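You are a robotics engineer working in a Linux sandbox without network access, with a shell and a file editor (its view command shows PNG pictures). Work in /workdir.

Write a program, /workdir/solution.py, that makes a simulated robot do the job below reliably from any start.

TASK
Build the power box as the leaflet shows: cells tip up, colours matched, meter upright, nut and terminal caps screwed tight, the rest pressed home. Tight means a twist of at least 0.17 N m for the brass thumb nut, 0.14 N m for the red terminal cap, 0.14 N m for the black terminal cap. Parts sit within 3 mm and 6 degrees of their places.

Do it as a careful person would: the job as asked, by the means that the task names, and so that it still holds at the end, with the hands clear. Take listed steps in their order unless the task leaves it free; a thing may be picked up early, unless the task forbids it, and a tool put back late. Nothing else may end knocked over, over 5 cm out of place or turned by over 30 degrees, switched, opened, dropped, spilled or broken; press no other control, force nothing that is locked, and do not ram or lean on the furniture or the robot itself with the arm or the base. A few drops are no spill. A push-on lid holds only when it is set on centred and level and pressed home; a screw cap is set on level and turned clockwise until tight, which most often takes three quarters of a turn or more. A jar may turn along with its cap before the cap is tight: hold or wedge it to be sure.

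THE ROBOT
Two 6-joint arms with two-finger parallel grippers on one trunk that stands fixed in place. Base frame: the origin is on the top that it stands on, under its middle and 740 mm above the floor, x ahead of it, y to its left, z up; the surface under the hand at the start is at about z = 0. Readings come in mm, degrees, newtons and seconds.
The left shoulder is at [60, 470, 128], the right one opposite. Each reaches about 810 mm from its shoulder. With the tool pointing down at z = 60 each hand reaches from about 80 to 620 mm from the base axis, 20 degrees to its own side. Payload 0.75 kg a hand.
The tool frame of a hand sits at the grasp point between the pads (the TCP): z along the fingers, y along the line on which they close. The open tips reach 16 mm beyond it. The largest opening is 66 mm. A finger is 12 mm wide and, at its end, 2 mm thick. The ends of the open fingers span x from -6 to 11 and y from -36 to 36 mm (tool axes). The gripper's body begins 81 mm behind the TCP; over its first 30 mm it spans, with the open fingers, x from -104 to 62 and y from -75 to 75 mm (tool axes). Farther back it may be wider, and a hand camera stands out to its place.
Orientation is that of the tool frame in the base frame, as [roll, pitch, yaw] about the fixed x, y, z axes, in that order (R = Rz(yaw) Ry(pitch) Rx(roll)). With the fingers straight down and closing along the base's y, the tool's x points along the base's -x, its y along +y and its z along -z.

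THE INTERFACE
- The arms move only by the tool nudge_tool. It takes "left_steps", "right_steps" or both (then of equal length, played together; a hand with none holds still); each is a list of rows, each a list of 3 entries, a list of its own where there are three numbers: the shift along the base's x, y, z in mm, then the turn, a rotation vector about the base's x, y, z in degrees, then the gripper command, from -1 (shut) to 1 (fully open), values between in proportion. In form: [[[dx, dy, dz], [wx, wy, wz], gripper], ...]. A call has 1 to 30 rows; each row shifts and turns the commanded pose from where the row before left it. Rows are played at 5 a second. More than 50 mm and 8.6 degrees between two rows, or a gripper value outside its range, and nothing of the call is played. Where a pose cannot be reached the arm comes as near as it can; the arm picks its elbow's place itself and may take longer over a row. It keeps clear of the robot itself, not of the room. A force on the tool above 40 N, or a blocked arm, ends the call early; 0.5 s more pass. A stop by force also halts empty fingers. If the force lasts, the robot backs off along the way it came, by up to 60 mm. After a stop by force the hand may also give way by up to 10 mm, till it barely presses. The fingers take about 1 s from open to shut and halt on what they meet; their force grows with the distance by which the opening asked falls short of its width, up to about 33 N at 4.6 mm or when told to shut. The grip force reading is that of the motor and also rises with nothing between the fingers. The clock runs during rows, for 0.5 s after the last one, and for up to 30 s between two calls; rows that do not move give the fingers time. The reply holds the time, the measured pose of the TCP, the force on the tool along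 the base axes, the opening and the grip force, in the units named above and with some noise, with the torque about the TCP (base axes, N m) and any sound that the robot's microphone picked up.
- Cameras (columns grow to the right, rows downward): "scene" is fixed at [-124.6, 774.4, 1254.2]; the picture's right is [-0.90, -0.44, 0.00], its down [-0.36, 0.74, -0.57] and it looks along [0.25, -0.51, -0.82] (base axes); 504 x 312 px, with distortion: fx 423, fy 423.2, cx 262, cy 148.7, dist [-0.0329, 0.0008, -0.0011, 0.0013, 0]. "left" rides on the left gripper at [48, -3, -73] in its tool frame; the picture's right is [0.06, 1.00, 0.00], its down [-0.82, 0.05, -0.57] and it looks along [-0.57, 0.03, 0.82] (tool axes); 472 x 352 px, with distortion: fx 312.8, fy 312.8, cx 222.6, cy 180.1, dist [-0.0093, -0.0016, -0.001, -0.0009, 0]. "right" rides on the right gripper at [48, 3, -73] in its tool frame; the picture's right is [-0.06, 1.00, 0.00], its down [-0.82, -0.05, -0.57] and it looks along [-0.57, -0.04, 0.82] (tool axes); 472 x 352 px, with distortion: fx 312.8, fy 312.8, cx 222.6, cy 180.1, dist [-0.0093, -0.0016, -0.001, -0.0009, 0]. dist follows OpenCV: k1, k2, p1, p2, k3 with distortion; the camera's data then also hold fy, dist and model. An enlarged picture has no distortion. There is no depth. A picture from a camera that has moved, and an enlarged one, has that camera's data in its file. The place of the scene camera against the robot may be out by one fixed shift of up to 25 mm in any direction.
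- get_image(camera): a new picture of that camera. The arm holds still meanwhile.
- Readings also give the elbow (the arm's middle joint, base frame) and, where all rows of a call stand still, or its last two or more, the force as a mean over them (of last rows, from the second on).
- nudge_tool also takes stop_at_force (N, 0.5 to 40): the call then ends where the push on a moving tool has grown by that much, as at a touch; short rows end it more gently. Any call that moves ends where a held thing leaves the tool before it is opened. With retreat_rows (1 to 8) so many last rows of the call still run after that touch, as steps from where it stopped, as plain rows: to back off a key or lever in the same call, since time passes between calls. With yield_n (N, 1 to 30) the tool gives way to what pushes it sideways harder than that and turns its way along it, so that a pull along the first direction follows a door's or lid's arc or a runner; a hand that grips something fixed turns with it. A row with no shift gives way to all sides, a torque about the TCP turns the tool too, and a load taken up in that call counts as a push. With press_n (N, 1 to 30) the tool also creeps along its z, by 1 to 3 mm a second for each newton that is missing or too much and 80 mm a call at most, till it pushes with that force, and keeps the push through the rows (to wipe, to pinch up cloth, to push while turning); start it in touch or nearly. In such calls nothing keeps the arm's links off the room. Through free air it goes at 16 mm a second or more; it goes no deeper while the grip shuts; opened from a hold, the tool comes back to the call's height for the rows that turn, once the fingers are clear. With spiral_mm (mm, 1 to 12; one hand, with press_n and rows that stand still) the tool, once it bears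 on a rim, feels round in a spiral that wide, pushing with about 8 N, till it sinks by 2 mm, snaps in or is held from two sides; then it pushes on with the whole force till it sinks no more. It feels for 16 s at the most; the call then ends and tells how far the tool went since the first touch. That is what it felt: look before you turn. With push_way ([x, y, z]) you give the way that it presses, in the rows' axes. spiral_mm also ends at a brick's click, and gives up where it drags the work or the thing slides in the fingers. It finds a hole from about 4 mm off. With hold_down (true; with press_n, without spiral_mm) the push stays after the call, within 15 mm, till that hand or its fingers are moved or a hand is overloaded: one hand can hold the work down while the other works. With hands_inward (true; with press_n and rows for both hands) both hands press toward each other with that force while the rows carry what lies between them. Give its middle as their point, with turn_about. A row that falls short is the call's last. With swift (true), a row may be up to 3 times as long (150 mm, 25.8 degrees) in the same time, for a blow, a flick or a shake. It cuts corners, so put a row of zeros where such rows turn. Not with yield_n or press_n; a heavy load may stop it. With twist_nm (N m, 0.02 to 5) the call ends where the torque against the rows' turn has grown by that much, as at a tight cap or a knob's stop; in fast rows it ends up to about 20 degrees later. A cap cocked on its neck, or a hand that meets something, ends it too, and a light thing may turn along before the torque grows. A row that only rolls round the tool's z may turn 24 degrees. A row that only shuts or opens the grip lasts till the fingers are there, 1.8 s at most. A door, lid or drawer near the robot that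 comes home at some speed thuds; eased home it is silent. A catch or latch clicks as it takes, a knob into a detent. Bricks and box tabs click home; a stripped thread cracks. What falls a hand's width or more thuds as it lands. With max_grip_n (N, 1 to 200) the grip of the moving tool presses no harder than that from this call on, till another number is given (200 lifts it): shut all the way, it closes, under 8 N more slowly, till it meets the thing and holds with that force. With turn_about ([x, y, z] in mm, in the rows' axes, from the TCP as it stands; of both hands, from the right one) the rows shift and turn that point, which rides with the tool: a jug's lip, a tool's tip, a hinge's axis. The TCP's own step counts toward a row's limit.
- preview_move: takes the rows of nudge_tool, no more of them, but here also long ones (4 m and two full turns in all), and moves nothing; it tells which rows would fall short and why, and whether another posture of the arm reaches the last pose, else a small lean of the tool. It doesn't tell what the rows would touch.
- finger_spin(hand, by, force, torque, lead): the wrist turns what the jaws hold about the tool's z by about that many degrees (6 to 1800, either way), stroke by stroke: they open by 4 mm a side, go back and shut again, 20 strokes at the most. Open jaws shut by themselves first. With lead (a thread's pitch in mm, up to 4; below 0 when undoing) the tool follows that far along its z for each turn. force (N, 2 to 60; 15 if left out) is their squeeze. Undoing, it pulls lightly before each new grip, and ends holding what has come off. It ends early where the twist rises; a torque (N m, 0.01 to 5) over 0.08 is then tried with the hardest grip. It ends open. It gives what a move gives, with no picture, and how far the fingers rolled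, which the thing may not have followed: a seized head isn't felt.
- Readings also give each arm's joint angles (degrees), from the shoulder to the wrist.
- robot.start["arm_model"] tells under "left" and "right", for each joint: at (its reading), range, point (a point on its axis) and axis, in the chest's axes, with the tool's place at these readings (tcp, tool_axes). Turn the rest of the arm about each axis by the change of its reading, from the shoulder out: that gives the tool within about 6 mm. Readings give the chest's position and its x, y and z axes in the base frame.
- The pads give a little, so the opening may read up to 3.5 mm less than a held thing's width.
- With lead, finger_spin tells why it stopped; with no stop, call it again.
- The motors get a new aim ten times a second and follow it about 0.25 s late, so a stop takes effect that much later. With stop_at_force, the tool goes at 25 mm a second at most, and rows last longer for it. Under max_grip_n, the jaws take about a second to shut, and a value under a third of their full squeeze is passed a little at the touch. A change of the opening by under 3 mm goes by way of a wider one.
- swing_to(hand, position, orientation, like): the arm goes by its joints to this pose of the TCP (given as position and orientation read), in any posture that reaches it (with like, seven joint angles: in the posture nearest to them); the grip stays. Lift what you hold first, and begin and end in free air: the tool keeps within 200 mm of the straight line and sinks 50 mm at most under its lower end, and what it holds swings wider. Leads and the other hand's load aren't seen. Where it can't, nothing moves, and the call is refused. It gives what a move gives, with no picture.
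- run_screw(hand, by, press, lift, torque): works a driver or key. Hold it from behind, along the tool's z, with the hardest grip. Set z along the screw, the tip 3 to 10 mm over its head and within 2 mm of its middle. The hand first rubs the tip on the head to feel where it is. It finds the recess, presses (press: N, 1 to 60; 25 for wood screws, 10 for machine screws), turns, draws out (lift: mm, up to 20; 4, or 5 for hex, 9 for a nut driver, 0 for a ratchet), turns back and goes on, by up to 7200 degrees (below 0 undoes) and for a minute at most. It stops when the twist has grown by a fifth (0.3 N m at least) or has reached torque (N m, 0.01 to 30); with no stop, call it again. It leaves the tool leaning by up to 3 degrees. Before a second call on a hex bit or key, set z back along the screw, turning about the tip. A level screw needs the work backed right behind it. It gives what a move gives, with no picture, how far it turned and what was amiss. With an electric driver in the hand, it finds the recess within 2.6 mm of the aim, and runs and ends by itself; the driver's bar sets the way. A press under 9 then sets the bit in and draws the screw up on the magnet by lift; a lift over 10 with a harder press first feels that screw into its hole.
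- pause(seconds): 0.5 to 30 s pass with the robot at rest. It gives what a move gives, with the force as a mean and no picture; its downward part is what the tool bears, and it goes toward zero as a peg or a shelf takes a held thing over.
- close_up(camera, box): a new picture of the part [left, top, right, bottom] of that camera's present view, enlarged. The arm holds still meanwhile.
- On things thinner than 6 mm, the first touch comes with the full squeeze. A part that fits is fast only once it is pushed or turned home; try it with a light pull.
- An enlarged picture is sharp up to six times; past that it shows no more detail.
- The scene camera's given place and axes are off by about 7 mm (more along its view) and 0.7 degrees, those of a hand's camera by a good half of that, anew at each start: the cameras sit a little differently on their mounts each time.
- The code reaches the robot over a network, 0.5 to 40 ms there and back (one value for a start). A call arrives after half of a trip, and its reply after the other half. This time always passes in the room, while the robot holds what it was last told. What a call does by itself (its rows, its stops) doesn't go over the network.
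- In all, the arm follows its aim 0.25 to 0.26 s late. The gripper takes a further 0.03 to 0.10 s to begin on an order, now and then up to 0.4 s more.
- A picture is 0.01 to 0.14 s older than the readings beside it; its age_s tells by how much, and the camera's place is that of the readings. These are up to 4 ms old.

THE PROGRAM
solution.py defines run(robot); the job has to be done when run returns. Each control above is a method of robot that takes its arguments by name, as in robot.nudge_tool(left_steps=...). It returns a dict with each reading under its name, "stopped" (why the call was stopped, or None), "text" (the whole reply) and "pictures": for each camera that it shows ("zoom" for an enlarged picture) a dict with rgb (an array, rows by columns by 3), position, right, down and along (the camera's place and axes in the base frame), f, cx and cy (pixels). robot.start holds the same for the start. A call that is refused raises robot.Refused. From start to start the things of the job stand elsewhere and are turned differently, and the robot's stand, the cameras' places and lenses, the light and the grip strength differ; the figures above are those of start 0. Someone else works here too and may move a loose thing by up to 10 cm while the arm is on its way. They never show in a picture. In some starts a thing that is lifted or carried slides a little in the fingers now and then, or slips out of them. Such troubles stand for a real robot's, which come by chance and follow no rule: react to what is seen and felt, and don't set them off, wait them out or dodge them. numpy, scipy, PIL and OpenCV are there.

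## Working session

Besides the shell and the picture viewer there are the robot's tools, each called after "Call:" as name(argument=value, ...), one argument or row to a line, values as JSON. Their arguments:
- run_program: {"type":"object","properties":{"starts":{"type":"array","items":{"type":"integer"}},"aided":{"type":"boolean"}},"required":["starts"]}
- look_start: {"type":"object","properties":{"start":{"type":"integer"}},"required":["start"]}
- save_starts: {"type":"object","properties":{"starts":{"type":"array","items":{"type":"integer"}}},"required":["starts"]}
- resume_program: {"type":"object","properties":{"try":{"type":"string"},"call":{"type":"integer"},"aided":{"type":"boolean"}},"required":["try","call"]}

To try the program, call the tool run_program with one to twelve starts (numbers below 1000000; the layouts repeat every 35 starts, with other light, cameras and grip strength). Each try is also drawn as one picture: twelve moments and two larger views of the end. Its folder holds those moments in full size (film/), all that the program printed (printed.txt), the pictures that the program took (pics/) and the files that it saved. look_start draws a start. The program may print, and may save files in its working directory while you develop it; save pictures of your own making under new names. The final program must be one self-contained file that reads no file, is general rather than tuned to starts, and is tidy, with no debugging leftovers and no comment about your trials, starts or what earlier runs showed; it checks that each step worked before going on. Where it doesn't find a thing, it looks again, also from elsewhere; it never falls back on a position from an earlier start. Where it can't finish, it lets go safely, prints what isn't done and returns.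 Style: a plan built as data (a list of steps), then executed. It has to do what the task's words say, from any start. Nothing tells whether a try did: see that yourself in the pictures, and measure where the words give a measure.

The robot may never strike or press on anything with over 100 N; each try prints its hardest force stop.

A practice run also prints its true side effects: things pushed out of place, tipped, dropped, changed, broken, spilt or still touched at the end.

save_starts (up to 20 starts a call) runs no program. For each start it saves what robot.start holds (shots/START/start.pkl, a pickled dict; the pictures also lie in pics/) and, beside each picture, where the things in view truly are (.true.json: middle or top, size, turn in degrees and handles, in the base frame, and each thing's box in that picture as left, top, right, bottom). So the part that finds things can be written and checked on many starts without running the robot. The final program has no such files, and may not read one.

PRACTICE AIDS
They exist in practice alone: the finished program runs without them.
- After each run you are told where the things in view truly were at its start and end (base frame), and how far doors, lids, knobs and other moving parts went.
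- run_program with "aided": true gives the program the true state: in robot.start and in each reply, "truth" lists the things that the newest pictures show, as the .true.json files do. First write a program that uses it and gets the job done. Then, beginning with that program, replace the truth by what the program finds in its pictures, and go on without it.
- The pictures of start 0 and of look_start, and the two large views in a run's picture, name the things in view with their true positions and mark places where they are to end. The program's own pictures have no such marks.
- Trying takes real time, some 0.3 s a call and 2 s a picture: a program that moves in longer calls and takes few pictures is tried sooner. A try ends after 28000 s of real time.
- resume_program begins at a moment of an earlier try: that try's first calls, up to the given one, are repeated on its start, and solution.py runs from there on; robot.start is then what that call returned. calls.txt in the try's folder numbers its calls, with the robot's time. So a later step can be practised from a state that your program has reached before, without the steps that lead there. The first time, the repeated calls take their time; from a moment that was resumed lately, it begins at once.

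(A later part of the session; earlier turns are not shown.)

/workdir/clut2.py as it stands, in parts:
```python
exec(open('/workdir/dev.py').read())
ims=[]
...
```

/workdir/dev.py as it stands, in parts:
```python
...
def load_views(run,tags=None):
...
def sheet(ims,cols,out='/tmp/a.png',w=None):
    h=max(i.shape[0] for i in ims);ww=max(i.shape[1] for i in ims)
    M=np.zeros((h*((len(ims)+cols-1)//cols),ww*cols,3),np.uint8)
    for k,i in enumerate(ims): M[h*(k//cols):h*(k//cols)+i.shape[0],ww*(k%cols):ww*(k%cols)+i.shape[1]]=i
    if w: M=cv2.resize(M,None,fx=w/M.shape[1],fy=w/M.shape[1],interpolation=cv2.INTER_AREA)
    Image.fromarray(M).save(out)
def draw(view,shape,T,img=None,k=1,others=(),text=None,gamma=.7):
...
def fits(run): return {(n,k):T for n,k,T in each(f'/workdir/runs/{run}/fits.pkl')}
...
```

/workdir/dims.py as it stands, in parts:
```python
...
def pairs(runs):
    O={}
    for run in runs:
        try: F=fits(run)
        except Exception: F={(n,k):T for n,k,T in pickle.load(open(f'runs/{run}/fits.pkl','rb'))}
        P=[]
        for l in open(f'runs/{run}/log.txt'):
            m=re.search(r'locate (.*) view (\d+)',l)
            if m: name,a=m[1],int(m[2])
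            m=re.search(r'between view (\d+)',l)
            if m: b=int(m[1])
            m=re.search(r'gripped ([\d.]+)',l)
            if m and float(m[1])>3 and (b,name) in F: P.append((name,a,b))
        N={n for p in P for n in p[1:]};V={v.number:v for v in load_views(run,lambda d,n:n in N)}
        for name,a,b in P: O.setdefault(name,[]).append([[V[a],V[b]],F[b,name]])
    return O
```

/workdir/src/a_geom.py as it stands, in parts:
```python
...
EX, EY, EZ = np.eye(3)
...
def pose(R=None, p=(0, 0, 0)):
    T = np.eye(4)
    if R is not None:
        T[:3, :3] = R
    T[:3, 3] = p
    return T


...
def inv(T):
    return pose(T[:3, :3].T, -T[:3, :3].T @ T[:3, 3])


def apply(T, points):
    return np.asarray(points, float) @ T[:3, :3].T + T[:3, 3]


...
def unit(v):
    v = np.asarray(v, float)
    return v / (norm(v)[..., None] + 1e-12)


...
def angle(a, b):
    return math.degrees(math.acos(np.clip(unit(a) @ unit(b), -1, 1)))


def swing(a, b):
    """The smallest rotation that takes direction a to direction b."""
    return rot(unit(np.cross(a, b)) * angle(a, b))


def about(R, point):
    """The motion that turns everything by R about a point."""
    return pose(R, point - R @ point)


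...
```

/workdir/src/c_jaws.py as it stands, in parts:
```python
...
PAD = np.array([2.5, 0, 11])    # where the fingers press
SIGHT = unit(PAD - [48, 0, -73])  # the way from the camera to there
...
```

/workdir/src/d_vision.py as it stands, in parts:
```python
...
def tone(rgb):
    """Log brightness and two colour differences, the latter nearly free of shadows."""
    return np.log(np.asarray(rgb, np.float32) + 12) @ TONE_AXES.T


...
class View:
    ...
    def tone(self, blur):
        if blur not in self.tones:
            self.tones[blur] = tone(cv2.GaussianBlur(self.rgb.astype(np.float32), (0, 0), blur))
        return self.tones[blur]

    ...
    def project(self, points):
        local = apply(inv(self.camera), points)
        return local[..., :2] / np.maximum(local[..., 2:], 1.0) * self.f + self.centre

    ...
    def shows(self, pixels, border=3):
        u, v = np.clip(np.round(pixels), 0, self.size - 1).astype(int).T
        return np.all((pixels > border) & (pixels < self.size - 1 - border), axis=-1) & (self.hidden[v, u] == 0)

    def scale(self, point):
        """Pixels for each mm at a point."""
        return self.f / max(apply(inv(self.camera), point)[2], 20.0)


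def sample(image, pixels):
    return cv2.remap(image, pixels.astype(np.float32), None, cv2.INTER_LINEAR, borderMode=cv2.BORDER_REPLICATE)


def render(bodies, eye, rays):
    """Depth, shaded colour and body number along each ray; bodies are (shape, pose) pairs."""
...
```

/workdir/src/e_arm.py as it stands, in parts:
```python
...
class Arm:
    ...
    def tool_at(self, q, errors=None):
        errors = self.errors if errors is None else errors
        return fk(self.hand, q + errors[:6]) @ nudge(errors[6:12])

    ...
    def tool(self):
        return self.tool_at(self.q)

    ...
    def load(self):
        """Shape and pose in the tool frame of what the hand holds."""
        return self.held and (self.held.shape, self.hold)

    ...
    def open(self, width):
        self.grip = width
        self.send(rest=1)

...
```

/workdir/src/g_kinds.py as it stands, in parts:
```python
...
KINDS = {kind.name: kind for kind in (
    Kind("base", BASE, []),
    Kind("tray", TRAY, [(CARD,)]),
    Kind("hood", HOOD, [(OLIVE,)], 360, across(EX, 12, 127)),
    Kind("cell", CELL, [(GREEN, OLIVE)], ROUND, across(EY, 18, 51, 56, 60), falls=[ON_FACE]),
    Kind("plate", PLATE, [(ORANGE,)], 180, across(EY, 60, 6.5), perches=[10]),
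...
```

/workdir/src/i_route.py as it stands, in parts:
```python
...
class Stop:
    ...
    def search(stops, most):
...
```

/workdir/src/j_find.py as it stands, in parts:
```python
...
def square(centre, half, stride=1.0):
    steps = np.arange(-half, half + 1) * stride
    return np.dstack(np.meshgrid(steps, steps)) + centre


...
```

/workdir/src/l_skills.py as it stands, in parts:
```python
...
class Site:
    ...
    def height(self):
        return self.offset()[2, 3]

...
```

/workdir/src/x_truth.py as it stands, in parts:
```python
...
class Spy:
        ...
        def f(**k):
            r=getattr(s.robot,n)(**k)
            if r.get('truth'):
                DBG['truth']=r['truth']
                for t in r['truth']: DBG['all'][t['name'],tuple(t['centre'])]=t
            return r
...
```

View /tmp/a.png

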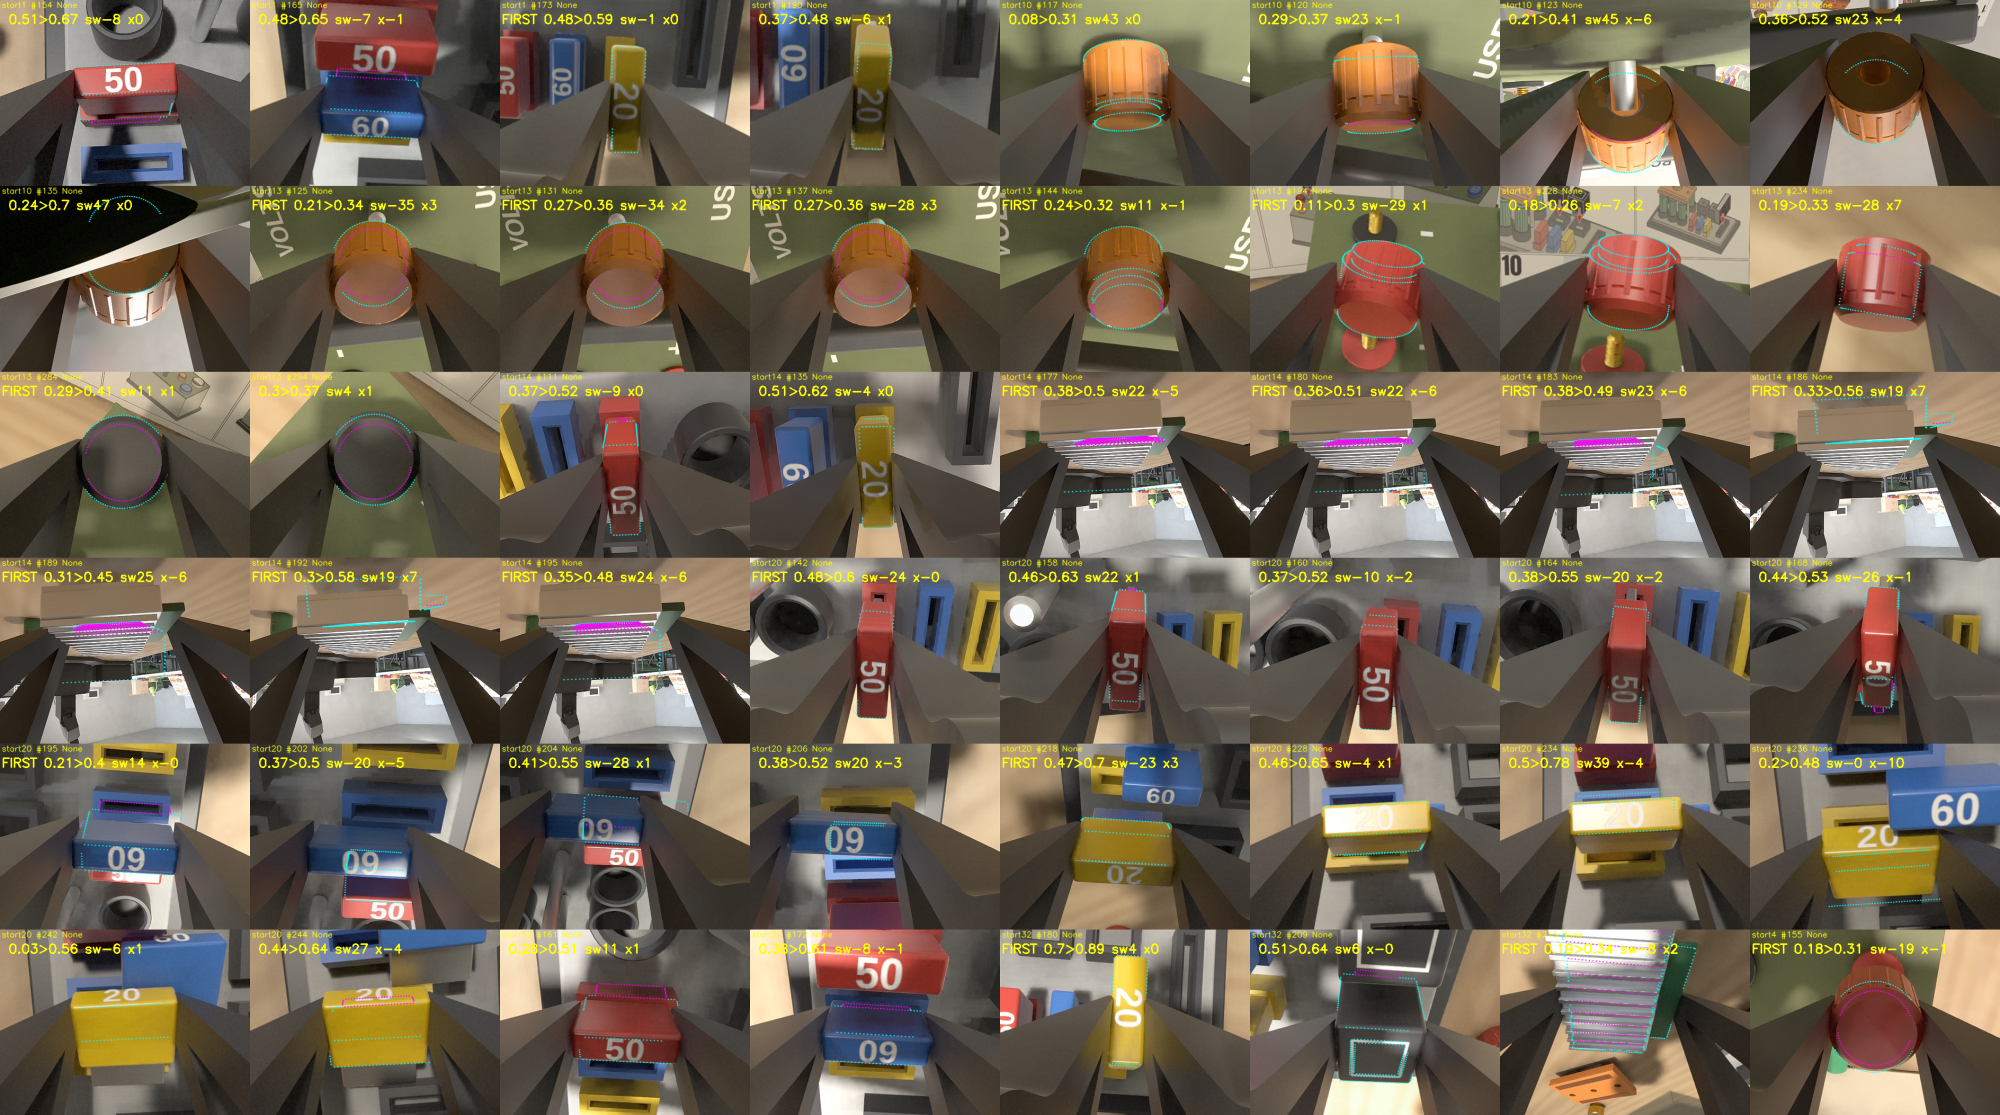

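```bash
cd /workdir && cp -r src bak/src_ctx7 && cat >> src/d_vision.py <<'E'
def grain(view, blur):
    """The direction of the edge at each pixel, as a doubled angle. It depends little on the light."""
    du, dv = (cv2.Sobel(view.tone(1.2), -1, *order) for order in ((1, 0), (0, 1)))
    field = np.dstack([np.sum(du * du - dv * dv, -1), 2 * np.sum(du * dv, -1)])
    return cv2.GaussianBlur(field * ((view.hidden == 0) / (np.sum(du * du + dv * dv, -1) + 0.03))[..., None], (0, 0), blur)


class Portrait:
    """What a picture shows of a body, pinned to its surface, so that the body can be followed into later pictures."""

    def __init__(self, view, shape, T, others):
        middle, eye = apply(T, shape.middle), view.camera[:3, 3]
        pixels = square(view.project(middle), 45, shape.radius * view.scale(middle) / 42)
        rays = view.rays(pixels)
        depth, _, owner = render([(shape, T), *others], eye, rays.reshape(-1, 3))
        away, nearest = ndimage.distance_transform_edt(owner.reshape(rays.shape[:2]) != 0, return_indices=True)
        depth = depth.reshape(away.shape)[tuple(nearest)]
        keep = (away < 1.5) & np.isfinite(depth) & view.shows(pixels.reshape(-1, 2)).reshape(away.shape)
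        self.view, self.pixels, self.scale = view, pixels[keep], view.scale(middle)
        self.points = apply(inv(T), eye + rays[keep] * depth[keep, None])

    def likeness(self, view, guess, blur, every=1):
        """A function that tells for an array of poses how well, from -1 to 1, the view shows the body there."""
        some = np.flatnonzero(view.shows(view.project(apply(guess, self.points))))[::every]
        if len(some) < 20:
            return lambda poses: np.zeros(len(poses))
        points, then = self.points[some], sample(grain(self.view, blur * self.scale), self.pixels[None, some]).ravel()
        field = grain(view, blur * view.scale(apply(guess, points.mean(0))))

        def score(poses):
            now = sample(field, view.project(points @ poses[:, :3, :3].swapaxes(1, 2) + poses[:, None, :3, 3]))
            return unit(now.reshape(len(poses), -1)) @ unit(then)
        return score


def climb(score, start, steps):
    """Goes uphill from a start by ever smaller steps along the axes and between them; gives the top and its height."""
    ways = np.array([way for way in itertools.product((0, 1, -1), repeat=len(start)) if np.abs(way).sum() < 3]) * steps
    size = 1.0
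    while size > 0.1:
        heights = score(start + ways * size)
        start, size = start + ways[heights.argmax()] * size, size if heights.argmax() else size / 2
    return start, heights.max()


E
cat > trk.py <<'E'
exec(open('/workdir/dev.py').read())
def follow(portrait, view, tool, hold, first):
    frame = tool @ pose(swing(EZ, SIGHT), PAD)
    rest = inv(frame) @ tool @ hold
    def poses(changes):
        T = np.tile(np.eye(4), (len(changes), 1, 1))
        T[:, :3, :3], T[:, :3, 3] = Rotation.from_rotvec(changes[:, 3:], degrees=True).as_matrix(), changes[:, :3]
        return frame @ T @ rest
    coarse, fine = (portrait.likeness(view, tool @ hold, *a) for a in ((0.5, 3), (0.25, 2)))
    usual = np.array([2, 1, 1, 1.5, 4, 3])
    def doubt(changes): return 0.025 * np.log1p((changes / usual) ** 2).sum(1) + 0.002*((changes / usual) ** 2)[:,[1,3,5]].sum(1)
    grid = np.array([(x, 0, z, 0, turn, 0) for x in np.arange(-9, 9.1, 1) for z in (-4, 0, 4) for turn in range(-40, 41, 4)], float)
    s0=fine(poses(np.zeros((1,6))))[0]
    starts = [np.zeros(6), grid[np.argmax(coarse(poses(grid)) - doubt(grid))]]
    r=[climb(lambda c: fine(poses(c)) - doubt(c), s, usual / 3) for s in starts]
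    change, score = max(r, key=lambda f: f[1])
    return poses(change[None])[0], change, s0, r[0][1], score
rows=[]
for run in sys.argv[1:]:
    run=run.replace('_','_start');F=fits(run);seq=[]
    for l in open(f'runs/{run}/log.txt'):
        m=re.search(r'(gauge|between) view (\d+)',l)
        if m: seq.append((m[1],int(m[2])))
    V={v.number:v for v in load_views(run,lambda d,n:n in [s[1] for s in seq])}
    for what,n in seq:
        v=V[n];(name,T),=[(k,T) for (m,k),T in F.items() if m==n];sh=KINDS[name].shape;tool=v.arm.tool_at(v.q)
        if what=='between':
            P=Portrait(v,sh,T,[]);hold=inv(tool)@T;first=True
            # centre it between the fingers
            ax=np.argmax(np.abs(hold[1,:3]));R=np.eye(3) if KINDS[name].round and ax<2 else swing(hold[:3,ax]*np.sign(hold[1,ax]),EY)
            hold=about(R,PAD)@hold;hold[1,3]-=apply(hold,sh.middle)[1] if ax==2 else apply(hold,EZ*apply(inv(hold),PAD)[2])[1]
            continue
        t=time.time();T2,c,s0,s1,s2=follow(P,v,tool,hold,first)
        im=draw(v,sh,T2,text=f'{run[4:]} #{n}');cv2.putText(im,'%s %.2f %.2f %.2f sw%.0f x%.1f z%.1f'%('F'*first,s0,s1,s2,c[4],c[0],c[2]),(3,44),0,.7,(255,255,0),2)
        rows.append(dict(run=run,n=n,name=name,first=first,c=c,s=(s0,s1,s2),t=time.time()-t,im=cv2.imencode('.jpg',im)[1],d=(T2[:3,3]-T[:3,3])@tool[:3,:3]@swing(EZ,SIGHT)))
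        hold=inv(tool)@T2;first=False;P=Portrait(v,sh,T2,[])
pickle.dump(rows,open(f'/tmp/trk_{sys.argv[1]}.pkl','wb'))
E
rm -f /tmp/trk_*; (./py trk.py 025_1 025_10 025_13 025_14 025_18 025_2 & ./py trk.py 025_20 025_26 025_32 025_4 025_5 025_8; wait)
cat > trk2.py <<'E'
exec(open('/workdir/dev.py').read())
R=sum((pickle.load(open(f,'rb')) for f in sorted(glob.glob('/tmp/trk_*.pkl'))),[])
print(len(R),np.mean([r['t'] for r in R]))
for first in (True,False):
  for name in sorted({r['name'].split()[-1] for r in R}):
    S=[r for r in R if r['first']==first and r['name'].endswith(name)]
    if S: print(first,name,len(S),np.percentile([r['s'][2] for r in S],[0,20,50]),'|c|',np.median(np.abs([r['c'] for r in S]),0),'d',np.median(np.abs([r['d'] for r in S]),0))
big=[r for r in R if abs(r['c'][4])>4 or abs(r['c'][0])>1.8 or abs(r['c'][2])>2 or r['s'][2]<.35]
print(len(big));sheet([cv2.imdecode(r['im'],1) for r in big[:48]],8,w=2000)
E
./py trk2.py
```

```text
386 0.16051953629508536
True cap 7 [0.39 0.64 0.68] |c| [0.33 0.17 0.12 0.06 0.5  0.5 ] d [2.74 0.51 1.01]
True cell 24 [0.65 0.74 0.77] |c| [0.25 0.04 0.08 0.16 0.25 0.25] d [0.27 0.22 0.26]
True charger 13 [0.69 0.76 0.9 ] |c| [0.42 0.12 0.13 0.19 0.17 0.38] d [6.24 1.43 3.2 ]
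True fuse 16 [0.58 0.81 0.87] |c| [0.5  0.04 0.1  0.06 0.17 0.25] d [0.2  0.13 0.31]
True hood 10 [0.33 0.51 0.58] |c| [0.33 0.06 0.17 0.19 0.25 0.19] d [0.52 0.14 0.59]
True knob 7 [0.64 0.73 0.8 ] |c| [0.17 0.08 0.17 0.12 0.33 0.25] d [0.64 0.11 0.76]
True meter 3 [0.77 0.78 0.79] |c| [0.17 0.21 0.21 0.12 0.33 0.25] d [0.18 0.15 0.5 ]
True nut 4 [0.66 0.75 0.84] |c| [0.29 0.08 0.06 0.12 0.25 0.38] d [0.3  0.13 0.75]
True outlet 3 [0.8  0.82 0.87] |c| [0.33 0.04 0.12 0.06 0.5  0.12] d [0.18 0.14 0.34]
True plate 4 [0.57 0.59 0.6 ] |c| [0.38 0.04 0.15 0.06 0.33 0.06] d [0.17 0.05 0.95]
True relay 8 [0.64 0.74 0.81] |c| [0.42 0.08 0.17 0.09 0.42 0.12] d [0.16 0.16 0.37]
False cap 56 [0.14 0.73 0.88] |c| [0.   0.02 0.06 0.06 0.33 0.12] d [3.03 0.69 2.95]
False cell 51 [0.49 0.65 0.78] |c| [0.08 0.04 0.04 0.12 0.33 0.25] d [0.84 0.42 0.75]
False charger 10 [0.69 0.85 0.93] |c| [0.   0.   0.04 0.06 0.   0.12] d [0.04 0.14 0.45]
False fuse 68 [0.57 0.86 0.93] |c| [0.   0.   0.04 0.06 0.17 0.12] d [3.64 0.42 1.77]
False hood 17 [0.71 0.8  0.83] |c| [0.08 0.04 0.08 0.12 0.17 0.  ] d [0.55 0.23 0.82]
False knob 24 [0.22 0.56 0.85] |c| [0.04 0.04 0.04 0.   0.58 0.12] d [0.83 0.26 2.16]
False meter 6 [0.83 0.84 0.87] |c| [0.   0.04 0.08 0.09 0.08 0.06] d [0.16 0.16 0.47]
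False nut 11 [0.69 0.83 0.88] |c| [0.   0.   0.08 0.06 0.17 0.12] d [0.2  0.13 0.17]
False outlet 6 [0.87 0.88 0.91] |c| [0.   0.02 0.04 0.   0.25 0.06] d [0.15 0.15 0.33]
False plate 13 [0.71 0.75 0.87] |c| [0.08 0.04 0.08 0.06 0.17 0.  ] d [0.25 0.09 0.34]
False relay 25 [0.72 0.79 0.91] |c| [0.   0.04 0.04 0.06 0.33 0.  ] d [0.25 0.38 0.94]
27
```

View /tmp/a.png

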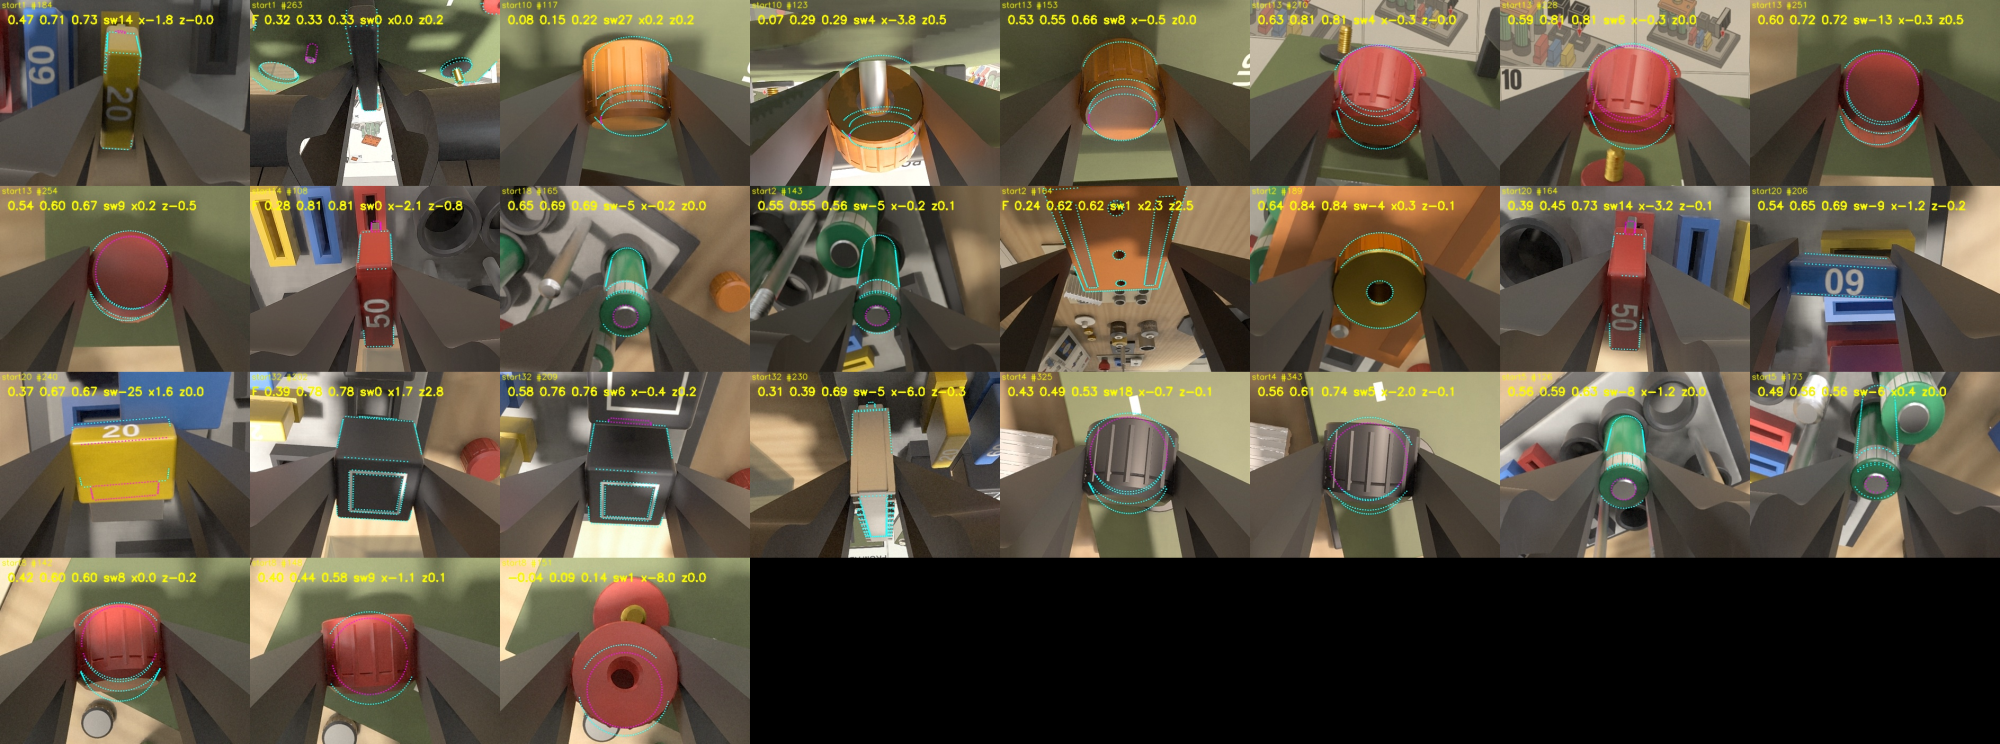

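```bash
cd /workdir && cat > pushes <<'E'
#!/bin/bash
for d in runs/$1*; do awk -v d=${d#*start} 'function h(){l=$0;sub(/^[^[]*\[/,"",l);split(l,a," ");return a[3]} /SUNK/{name=$4;s=h()} /heard: snap/{s=s"*"} / pushed /{s=s" "$4":"h()} / entered /{print name,d,s,"=>",h()}' $d/log.txt; done | sort
E
chmod +x pushes; ./pushes 025 | grep -v '^cell' | sed 's/\.0:/:/g' | cut -c1-150; grep -h -E 'twist|stroke [4-9]' runs/025_start13/log.txt | cut -c1-110 | head -30
```

```text
black 13 4.7 4:4.6 => 4.1
black 4 1.8 4:1.7 => 2.5
black 4 3.5 4:4.3 => 6.6
black 4 7.6 4:6.1 4:6.0 => 6.7
black 4 8.1 4:7.8 => 9.3
blue 1 7.1* 4:-0.5 => 0.4
blue 14 5.2 4:3.4 4:3.2* 7.5:-0.5 => -0.4
blue 20 4.1 4:2.8 4:3.0 7.5:2.8 11:2.2 14.5:0.7 14.5:0.3 => 0.8
blue 20 4.6 4:-0.0 4:-0.0 7.5:-0.1 11:-0.2 14.5:-0.4 => 13.2
blue 20 6.6 4:-0.4 4:-0.4 7.5:-0.5 11:-0.6 14.5:-0.7 => 0.2
blue 32 7.0* 4:-0.3 => 1.1
charger 1 5.5 4:5.6 7.5:4.2 7.5:4.2 11:2.6 11:2.5 14.5:2.5 => 2.0
charger 32 8.3 4:3.2 4:2.8 7.5:2.4 11:2.1 14.5:-1.0 14.5:-3.4 => -3.2
hood 1 2.6 4:0.8 4:0.6* 7.5:-0.5 => -0.4
hood 10 3.5* 4:-0.5 => 0.0
hood 13 2.0 4:0.2* 4:-0.6 => -0.2
hood 14 1.9 4:1.4* 7.5:-0.4 => 0.0
hood 20 2.0 4:0.9 4:0.9 7.5:0.9 11:0.9 14.5:0.9 => 2.4
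hood 32 2.2* 4:2.2 => 0.2
hood 4 3.2* 4:-0.1 => 0.3
hood 8 1.6* 4:0.1 => -0.3
knob 10 4.2 4:4.8 7.5:4.4 11:3.6 14.5:2.9 => 5.9
knob 10 8.3 4:-0.6 4:-0.7 7.5:-0.9 11:-0.1 14.5:-0.5 => 9.5
knob 13 6.5 4:2.1 4:2.0 7.5:1.6* 11:0.8 => 1.7
knob 4 7.0* 4:2.3 => 2.8
knob 8 4.0 4:0.6 4:0.5* 7.5:-0.6 => -0.4
meter 13 4.7* 4:-1.1 => -0.5
meter 4 9.0* 4:1.7 => 2.1
meter 8 7.6* 4:-1.0 4:-1.0 7.5:-0.9 11:-0.9 14.5:-0.9 => -0.7
nut 18 7.9 4:7.8 => 7.1
nut 2 7.8 4:5.6 4:5.1 => 4.6
nut 26 5.5 4:5.4 => 5.4
nut 5 6.4 4:5.9 => 5.8
outlet 13 6.7* 4:-0.5 4:-0.5 7.5:-0.7 11:-0.7 14.5:-0.8 => -0.3
outlet 4 8.2* 4:-0.5 => -0.3
outlet 8 8.6* 4:0.0 => -0.2
plate 18 -1.6 4:-1.6 => -0.8
plate 2 15.7 4:1.3 4:0.9 => -0.0
plate 26 16.9 4:1.4 4:0.3 4:0.2 => 0.4
plate 5 15.0 4:3.9 4:-1.3 4:-1.4 => -0.5
red 1 6.7 4:3.7 4:2.5 4:2.4* 7.5:0.6 => 1.0
red 13 5.0 4:3.1 4:3.0 => 3.6
red 13 7.9 4:8.0 => 8.1
red 14 6.8* 4:-0.0 => -0.4
red 20 0.6 => 0.8
red 20 4.4 4:3.7 7.5:1.7 7.5:1.3 11:1.0 14.5:0.0 14.5:-0.2 => 8.4
red 20 6.3 4:5.3 7.5:4.6 11:3.8 14.5:3.6 => 9.9
red 32 6.6* 4:-0.1 => -1.3
red 4 4.2 4:4.2 => 4.6
red 8 -7.8 4:-7.9 => 2.8
relay 1 5.5* 4:0.6 => 0.1
relay 1 5.9* 4:-0.3 => -0.2
relay 14 1.6 => 1.6
relay 14 6.4 4:2.0 4:1.9* 7.5:-0.2 => -0.0
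relay 20 6.0 4:1.7 4:1.6* 7.5:-0.2 => -0.0
relay 32 4.6* 4:0.4 => 0.1
relay 32 5.9* 4:1.8 => 1.5
yellow 1 -1.3 4:-1.2 7.5:-1.2 11:-1.3 14.5:-1.4 => 1.7
yellow 1 0.3 4:-0.7 4:-1.2 7.5:-1.7 11:-1.7 14.5:-1.7 => -1.5
yellow 1 2.3 4:-2.4 4:-3.1 7.5:-4.2 11:-4.4 14.5:-4.5 => -1.6
yellow 1 6.4 4:1.1 4:0.6 7.5:-0.6 7.5:-1.0 11:-1.3 14.5:-1.4 => -0.7
yellow 14 7.2* 4:0.1 => -1.4
yellow 20 -5.1 4:-5.7 7.5:-7.0 11:-8.0 14.5:-8.0 => -3.1
yellow 20 1.5 4:1.5 7.5:0.5 7.5:-0.2 11:-3.5 14.5:-4.5 => -4.1
yellow 20 6.9 4:-12.4 7.5:-13.3 11:-15.2 14.5:-19.9 => -5.3
yellow 32 4.9* 4:-0.3 => -0.8
 698  628.5       > nudge_ {'left_steps': 15, 'twist_nm': 0.06} [388.25  48.13 143.63] F [ 2.5 -4.3  2.3] M [-
 708  643.9       > nudge_ {'left_steps': 15, 'twist_nm': 0.06} [387.44  48.84 142.5 ] F [-3.4  3.5  0.4] M [-
 716  654.9       > nudge_ {'left_steps': 15, 'twist_nm': 0.06} [387.35  49.33 142.71] F [  8.8 -11.5   8. ] M
 723  668.0       > nudge_ {'left_steps': 15, 'twist_nm': 0.06} [386.95  49.53 140.29] F [-2.5  3.7 -1.2] M [-
 735  681.4       > nudge_ {'left_steps': 15, 'twist_nm': 0.06} [387.77  48.79 140.98] F [ 8.  -9.8  3.2] M [0
 736  682.1    twist -24.32 0.29 0.55
 737  682.8    twist -16.37 0.32 0.56
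 737  682.8   stroke 4 146.7 w 23.5 Mz 0.32 h 0.87 [ 0.75  0.4  21.91] ['pop']
 820  762.1       > nudge_ {'left_steps': 15, 'twist_nm': 0.06} [444.14  34.86 143.7 ] F [-3.4  5.   0.4] M [-
 831  777.3       > nudge_ {'left_steps': 15, 'twist_nm': 0.06} [445.03  34.15 141.67] F [ 2.5 -2.5  4.4] M [0
 843  793.8       > nudge_ {'left_steps': 15, 'twist_nm': 0.06} [448.54  32.13 137.88] F [ 11.  -10.2   7.3] M
 855  809.1       > nudge_ {'left_steps': 15, 'twist_nm': 0.06} [446.82  32.26 141.44] F [-8.   9.8 -0.6] M [0
 867  823.5       > nudge_ {'left_steps': 15, 'twist_nm': 0.06} [446.04  33.17 140.71] F [ 5.6 -6.6  2.4] M [-
 868  824.2    twist 42.41 0.32 0.56
 869  825.2    twist 50.28 0.35 0.58
 869  825.2   stroke 4 213.1 w 22.9 Mz 0.35 h 2.8 [-0.22 -2.47 20.53] ['pop', 'snap', 'pop', 'snap', 'pop', 's
```

```bash
cd /workdir && awk '$1>=776 && $1<=872' runs/025_start13/log.txt | grep -v -E 'witness|TRUTH|gauge|sight|settle' | sed -E "s/ +/ /g; s/> nudge_ \{'(left|right)_steps': /{/; s/stops so far.*//" | cut -d' ' -f2,4- | cut -c1-130 | awk 'NR>6' | head -64
```

```text
780 sink 5.83 left 5.25 bearing 1.72
781 {2} [441.02 31.78 150.58] F [5.2 7.5 4.2] M [0.29, -0.24, 0.03] w 23.5 32.8 
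781 SUNK black cap 1 0.59 [-1.1 0.5 11.4 | 0.8 1.3 0.4]
782 {3} [440.82 30.59 154.47] F [ 2.6 2.9 -6.9] M [0.36, -0.1, 0.08] w 23.5 33.1 
782 sink -5 left -1.12 bearing -11.54
785 {1} [440.83 31.42 155.92] F [ 3.6 5.2 -3. ] M [0.2, -0.27, 0.03] w 23.5 32.8 
786 {1} [440.43 31.72 155.81] F [ 7.6 12.6 -1.8] M [0.19, -0.23, 0.04] w 23.5 32.9 
787 {1} [439.53 29.9 155.65] F [ 3.2 4.9 -4.1] M [0.13, -0.19, 0.03] w 23.5 32.8 
788 {1} [439.73 30.09 157.05] F [-1.2 -2.4 -6.2] M [0.07, 0.1, 0.01] w 23.5 33.1 
789 {1} [439.83 30.1 157.54] F [ 0.5 0.2 -4.9] M [-0.15, 0.24, -0.01] w 23.5 33.3 
790 {1} [440.03 30.5 158.44] F [ 0.9 0.7 -5.2] M [-0.13, 0.17, -0.06] w 23.5 32.9 
791 {1} [439.94 31.11 159.21] F [10.7 16.2 0.8] M [-0.15, -0.06, 0.03] w 23.5 33.2 
792 {1} [440.23 30.91 159.52] F [12. 17.5 1.2] M [0.0, 0.21, -0.04] w 23.5 32.8 
792 over [0.0 -0.5 20.4 | 1.0 2.1 0.5] [-0.25 -0.5 ]
794 {4} [440.43 31.01 154.75] F [2.3 2.9 5.1] M [-0.25, 0.19, -0.06] w 23.5 32.5 
794 sink 13.43 left 8.66 bearing 0.52
795 {3} [440.33 30.71 151.97] F [3.9 6.1 5.5] M [-0.21, 0.26, -0.01] w 23.5 32.7 
795 sink 8.66 left 5.88 bearing -0.38
796 {3} [440.83 31.22 149.25] F [ -8.5 -13.5 -4.5] M [0.41, -0.22, 0.08] w 23.5 32.8 
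796 sink 5.88 left 3.16 bearing -1.88
797 {2} [440.12 30.11 143.9 ] F [ 0.7 -0.8 -1.3] M [0.53, -0.28, 0.1] w 23.5 33.7 heard: pop
797 SUNK black cap 2 7.27 [1.1 -0.5 4.7 | 0.7 1.3 0.5]
798 {2} [440.12 30.12 143.8 ] F [11.2 15.5 6.7] M [0.19, 0.01, 0.05] w 23.5 33.0 
798 pushed 4.0 [1.1 -0.4 4.6 | 0.8 1.3 0.5] -3.3
799 {1} [440.12 30.02 143.99] F [16.7 25.8 4.5] M [-0.29, 0.33, -0.06] w 23.5 33.1 
801 entered [0.9 -0.1 4.1 | 3.4 4.8 0.4] ['pop']
803 {1} [440.12 30.02 144.19] F [11.1 15.9 1.8] M [-0.19, 0.17, -0.06] w 28.5 0.1 
804 {5} [421.42 19.38 190.33] F [ 9.7 12.6 -1.7] M [0.3, -0.05, 0.08] w 28.5 0.1 
806 INSPECT black cap view 298 0.43 135 [-1.0 1.1 9.8 | 7.5 6.1 0.4] ['pop']
807 travel right [ -0. -12. 95. 15. 90. -90.] level 0 slack 12.0
808 {17} [ 371.51 -423.07 281.45] F [10.2 0.4 4.5] M [-0.11, -0.34, -0.09] w 28.5 0.1 
808 travel left [ -48.46 45.03 31.05 1.31 93.23 -160.01] level 0 slack 4.51
809 {27} [444.58 34.54 174.96] F [-14.5 17. -5.3] M [0.03, 0.16, -0.05] w 32.3 0.0 
810 travel left [ -48.32 55.46 11.36 1.09 105.63 -160.14] level 0 slack 5.26
811 {2} [445.17 34.7 170.24] F [-6.8 5.7 0.1] M [-0.12, -0.31, 0.06] w 32.3 0.1 
813 {1} [445.54 34.09 168.51] F [ 13. -14.8 2.6] M [0.08, 0.18, -0.02] w 32.3 0.1 
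814 {3} [444.26 35.07 143.24] F [ 21.8 -23.7 5.6] M [0.19, 0.29, 0.0] w 32.3 0.0 
815 {1} [444.44 33.89 150.45] F [-15. 17.5 -6.7] M [-0.14, -0.34, 0.02] w 32.3 0.0 
816 {1} [444.35 33.57 142.26] F [ 12.2 -13.7 4.6] M [0.24, 0.26, -0.02] w 32.3 0.1 
817 {1} [443.75 34.28 146.45] F [-3.8 4.4 -6.2] M [-0.32, -0.16, -0.03] w 32.3 0.0 
818 {1} [443.75 34.48 146.65] F [ 7. -7.9 -0.5] M [0.02, 0.03, -0.05] w 23.8 33.4 
819 {1} [443.95 34.48 146.55] F [-12.9 15.8 -0.3] M [-0.36, -0.15, -0.05] w 23.8 33.2 
820 {15, 'twist_nm': 0.06} [444.14 34.86 143.7 ] F [-3.4 5. 0.4] M [-0.15, -0.23, 0.04] w 22.7 33.0 
820 stroke 0 322.87 w 22.7 Mz 0.04 h 6.1 [-1.07 -2.07 25.01] ['pop']
821 {1} [444.24 34.96 143.6 ] F [ 4.7 -6. 2.2] M [0.12, 0.19, -0.03] w 31.7 0.2 
823 {15} [443.16 35.56 142.12] F [-15.1 16.2 -5.2] M [0.03, -0.17, 0.01] w 31.7 0.1 heard: snap
825 {1} [446.04 32.77 146.41] F [-1.3 2.7 -1.1] M [0.14, 0.28, -0.02] w 31.7 0.0 
826 {1} [446.05 34.45 143.88] F [ 12. -13.4 5. ] M [0.13, 0.28, 0.02] w 31.7 0.1 
827 {1} [446.73 32.48 151.8 ] F [ 1. -0.8 2.3] M [0.19, 0.22, -0.01] w 31.7 0.0 
828 {1} [445.75 33.66 144.71] F [-15.8 18.4 -5.1] M [-0.2, -0.17, -0.01] w 31.7 0.0 
829 {1} [445.04 33.57 145.31] F [-8.9 10.8 0.7] M [-0.25, -0.21, 0.0] w 23.4 33.1 
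830 {1} [445.04 33.57 145.21] F [ 11.7 -13.6 13.4] M [0.21, 0.31, 0.03] w 23.4 32.9 
831 {15, 'twist_nm': 0.06} [445.03 34.15 141.67] F [ 2.5 -2.5 4.4] M [0.06, 0.32, 0.03] w 22.6 33.0 heard: pop
831 stroke 1 324.87 w 22.6 Mz 0.03 h 5.2 [-0.34 -2.78 22.26] ['pop', 'snap', 'pop']
832 {1} [445.03 34.15 141.57] F [ 6.8 -7.4 3.3] M [0.14, 0.21, -0.03] w 32.3 0.0 
834 {15} [444.56 34.55 138.79] F [-1.8 1.7 0.8] M [0.29, 0.08, 0.02] w 32.3 0.0 heard: snap
836 {1} [446.63 31.97 146.29] F [-15.5 17. -7. ] M [-0.32, -0.12, -0.06] w 32.3 0.1 
837 {1} [446.66 33.55 142.24] F [-7.5 8.7 -1.6] M [-0.02, -0.17, 0.07] w 32.3 0.1 
838 {1} [447.75 32.16 145.45] F [ 6.2 -7.1 3.3] M [0.14, 0.27, 0.0] w 32.3 0.1 
839 {1} [445.96 33.66 143.95] F [-11.3 12.7 -6.8] M [-0.34, -0.08, -0.05] w 32.3 0.0 
840 {1} [448.66 33.23 141.02] F [-6.2 6.5 -5.8] M [-0.23, -0.15, -0.03] w 32.3 0.1 
841 {1} [447.04 30.96 141.23] F [ 18.7 -20.9 8.2] M [0.25, 0.28, 0.02] w 23.7 32.9 
842 {1} [447.14 30.96 141.23] F [ 12.7 -14.8 12.7] M [0.22, 0.38, -0.06] w 23.7 33.1 
843 {15, 'twist_nm': 0.06} [448.54 32.13 137.88] F [ 11. -10.2 7.3] M [0.19, 0.32, 0.01] w 22.4 33.2 heard: pop
```

```bash
cd /workdir && for s in 8 13 1 32 4; do echo "-- $s"; grep -E 'heard:|PRESSED|=====' runs/025_start$s/log.txt | sed -E "s/ +/ /g; s/> nudge_ \{'(left|right)_steps': /{/; s/\/? ?stops so far.*//; s/ F \[.*\] w / w /" | cut -d' ' -f2,4- | cut -c1-100 | head -22 | tr '\n' ';'; echo; done; grep -h "TRUTH charger" runs/025_start1/log.txt runs/025_start32/log.txt | cut -c1-100; grep -h -o 'heard:.*' runs/02*/log.txt | sed 's/ \/ stops.*//' | sort | uniq -c
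```

```text
-- 8
110 ===== 14 hood;139 {2} [341.21 46.61 145.7 ] w 11.6 32.9 heard: snap;152 PRESSED hood [ 0.83 -0.03 1.01] [];155 ===== 15 knob;183 {2} [342.33 8.22 136.43] w 20.2 33.3 heard: snap;192 ===== 16 outlet;221 {2} [321.29 -25.89 136.2 ] w 34.2 32.8 heard: snap;230 ===== 17 meter;257 {2} [376.17 -30.32 137.38] w 34.2 32.8 heard: snap, pop;277 PRESSED meter [0.02 0.92 1.21] [];282 ===== 18 red cap;297 {3} [311.45 114.01 156.28] w 23.4 33.1 heard: snap;402 {2} [312.06 106.87 116.03] w 23.4 33.1 heard: pop;
-- 13
133 ===== 14 hood;173 {2} [397.35 -25.24 149.86] w 11.5 32.6 heard: snap;186 PRESSED hood [0.03 0.89 0.93] [];189 ===== 15 knob;325 {2} [392.22 -62.79 136.82] w 20.8 33.2 heard: snap;334 ===== 16 outlet;360 {2} [354.6 -88.77 136.84] w 34.2 33.4 heard: snap, pop;380 PRESSED outlet [ 1.03 -0.7 -0.5 ] [];385 ===== 17 meter;403 {2} [ 409.16 -105.02 135.25] w 34.2 33.7 heard: snap;412 ===== 18 red cap;433 {4} [374.96 52.54 145.15] w 23.0 32.9 heard: snap;675 {2} [380.13 51.5 149.38] w 23.5 32.9 heard: pop;744 ===== 19 black cap;772 {2} [440.61 30.62 152.47] w 23.5 33.2 heard: snap;797 {2} [440.12 30.11 143.9 ] w 23.5 33.7 heard: pop;823 {15} [443.16 35.56 142.12] w 31.7 0.1 heard: snap;831 {15, 'twist_nm': 0.06} [445.03 34.15 141.67] w 22.6 33.0 heard: pop;834 {15} [444.56 34.55 138.79] w 32.3 0.0 heard: snap;843 {15, 'twist_nm': 0.06} [448.54 32.13 137.88] w 22.4 33.2 heard: pop;858 {15} [446.76 32.75 138.91] w 32.3 0.1 heard: snap;867 {15, 'twist_nm': 0.06} [446.04 33.17 140.71] w 22.7 33.0 STOP stopped in row 10 (left hand): the;
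-- 1
187 ===== 8 red fuse;231 {2} [332.41 -10.18 59.03] w 27.6 33.4 heard: snap;238 ===== 9 blue fuse;266 {2} [331.32 -18.21 58.15] w 27.6 32.8 heard: snap;273 ===== 10 yellow fuse;421 PRESSED yellow fuse [-0.09 -2.92 6.32] [];425 ===== 11 relay;464 {2} [385.43 -5.59 60.88] w 23.8 33.2 heard: snap;471 ===== 12 relay;542 {2} [383.68 -37.98 58.89] w 23.8 33.1 heard: snap;549 ===== 13 charger;655 {2} [355.46 -73.26 94.7 ] w 0.0 25.7 heard: snap;655 PRESSED charger [ 3.44 -0.81 3.39] ['snap'];659 ===== 14 hood;684 {2} [358.74 8.46 149.73] w 11.5 32.7 heard: snap;696 PRESSED hood [ 0.78 -0.52 1.55] [];707 PRESSED hood [-0.11 -0.41 1.31] [];
-- 32
205 ===== 8 red fuse;233 {2} [320.32 32.9 53.44] w 28.1 21.3 heard: snap;240 ===== 9 blue fuse;266 {2} [321.1 11.51 54.22] w 28.1 21.4 heard: snap;273 ===== 10 yellow fuse;296 {2} [310.65 -6.24 60.31] w 8.0 21.0 heard: snap;303 ===== 11 relay;331 {2} [373.74 29.96 57.66] w 23.9 20.9 heard: snap;338 ===== 12 relay;398 {2} [373.39 -4.5 60.92] w 23.9 21.0 heard: snap;405 ===== 13 charger;483 {2} [353.39 -38.5 94.41] w 0.0 15.2 heard: snap;483 PRESSED charger [ 6.99 -0.98 2.78] ['snap'];487 ===== 14 hood;511 {2} [342.2 42.49 146.15] w 11.8 20.8 heard: snap;524 PRESSED hood [1.51 1.92 0.82] [];535 PRESSED hood [-1.12 0.89 0.76] [];
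-- 4
129 ===== 14 hood;154 {2} [342.66 -20.66 150.02] w 11.8 33.1 heard: snap;168 PRESSED hood [1.85 1.7 0.35] [];171 ===== 15 knob;215 {2} [344.08 -55.35 139.63] w 20.5 33.6 heard: snap;224 ===== 16 outlet;246 {2} [320.06 -93.88 134.86] w 34.2 32.4 heard: snap;255 ===== 17 meter;273 {2} [373.78 -91.16 136.08] w 34.6 32.9 heard: snap;282 ===== 18 red cap;377 {1} [306.88 53.57 142.47] w 27.4 0.1 heard: pop;440 ===== 19 black cap;629 {1} [372.22 59.64 155.94] w 23.9 33.1 heard: snap;871 {2} [370.45 50.52 143.03] w 23.6 33.1 heard: pop;951 {2} [346.9 -20.26 164.02] w 0.0 24.6 heard: snap;951 PRESSED hood [ 0.24 -0.98 -0.19] ['snap'];
 593  541.0   TRUTH charger [-0.91  1.52 18.  ] yaw -94.0 tilt 1 [38.0, 94.0] carrier [352.0, 8.0, 5
 602  547.7   TRUTH charger [-0.91  1.52 14.  ] yaw -94.0 tilt 1 [34.0, 90.0] carrier [352.0, 8.0, 5
 609  553.0   TRUTH charger [-0.91  1.52 14.  ] yaw -94.0 tilt 1 [34.0, 90.0] carrier [352.0, 8.0, 5
 623  563.3   TRUTH charger [ 0.15  0.59 14.  ] yaw -94.0 tilt 1 [34.0, 90.0] carrier [352.0, 8.0, 5
 632  570.2   TRUTH charger [-0.98  2.52 16.  ] yaw -94.0 tilt 1 [36.0, 91.0] carrier [352.0, 8.0, 5
 645  587.2   TRUTH charger [ 0.22 -0.4   2.  ] yaw -93.0 tilt 4 [21.0, 80.0] carrier [352.0, 8.0, 5
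 649  589.9   TRUTH charger [ 0.22 -0.4   2.  ] yaw -93.0 tilt 4 [21.0, 80.0] carrier [352.0, 8.0, 5
 659  598.5   TRUTH charger [0.15 0.59 1.  ] yaw -93.0 tilt 1 [21.0, 76.0] carrier [352.0, 8.0, 53.0
 448  425.2   TRUTH charger [-2.  1. 21.] yaw 90.0 tilt 1 [41.0, 97.0] carrier [345.0, 40.0, 53.0] -
 455  430.4   TRUTH charger [ 0.  1. 14.] yaw 90.0 tilt 1 [34.0, 90.0] carrier [345.0, 40.0, 53.0] -
 461  434.6   TRUTH charger [-1.  1. 14.] yaw 91.0 tilt 1 [34.0, 90.0] carrier [345.0, 40.0, 53.0] -
 472  443.3   TRUTH charger [ 0. -3.  4.] yaw 91.0 tilt 7 [20.0, 84.0] carrier [345.0, 40.0, 53.0] -
 476  446.1   TRUTH charger [ 0. -3.  4.] yaw 91.0 tilt 7 [21.0, 83.0] carrier [345.0, 40.0, 53.0] -
 487  455.3   TRUTH charger [1. 0. 1.] yaw 90.0 tilt 3 [21.0, 77.0] carrier [345.0, 40.0, 53.0] -90.
     10 heard: pop
      1 heard: pop / stopped in row 10 (left hand): the torque grew by the amount asked; the commanded pose is now the measured one
     52 heard: snap
      1 heard: snap / hardest press of base, trunk or arm so far: 54 N
      3 heard: snap / stopped in row 10 (left hand): it sank and bears again, or is held from two sides; the commanded pose is now the measured one
      2 heard: snap / stopped in row 10 (right hand): it sank and bears again, or is held from two sides; the commanded pose is now the measured one
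      1 heard: snap / stopped in row 7 (left hand): it sank and bears again, or is held from two sides; the commanded pose is now the measured one
      3 heard: snap, pop
      2 heard: thud
      1 heard: thud / hardest press of base, trunk or arm so far: 54 N
```

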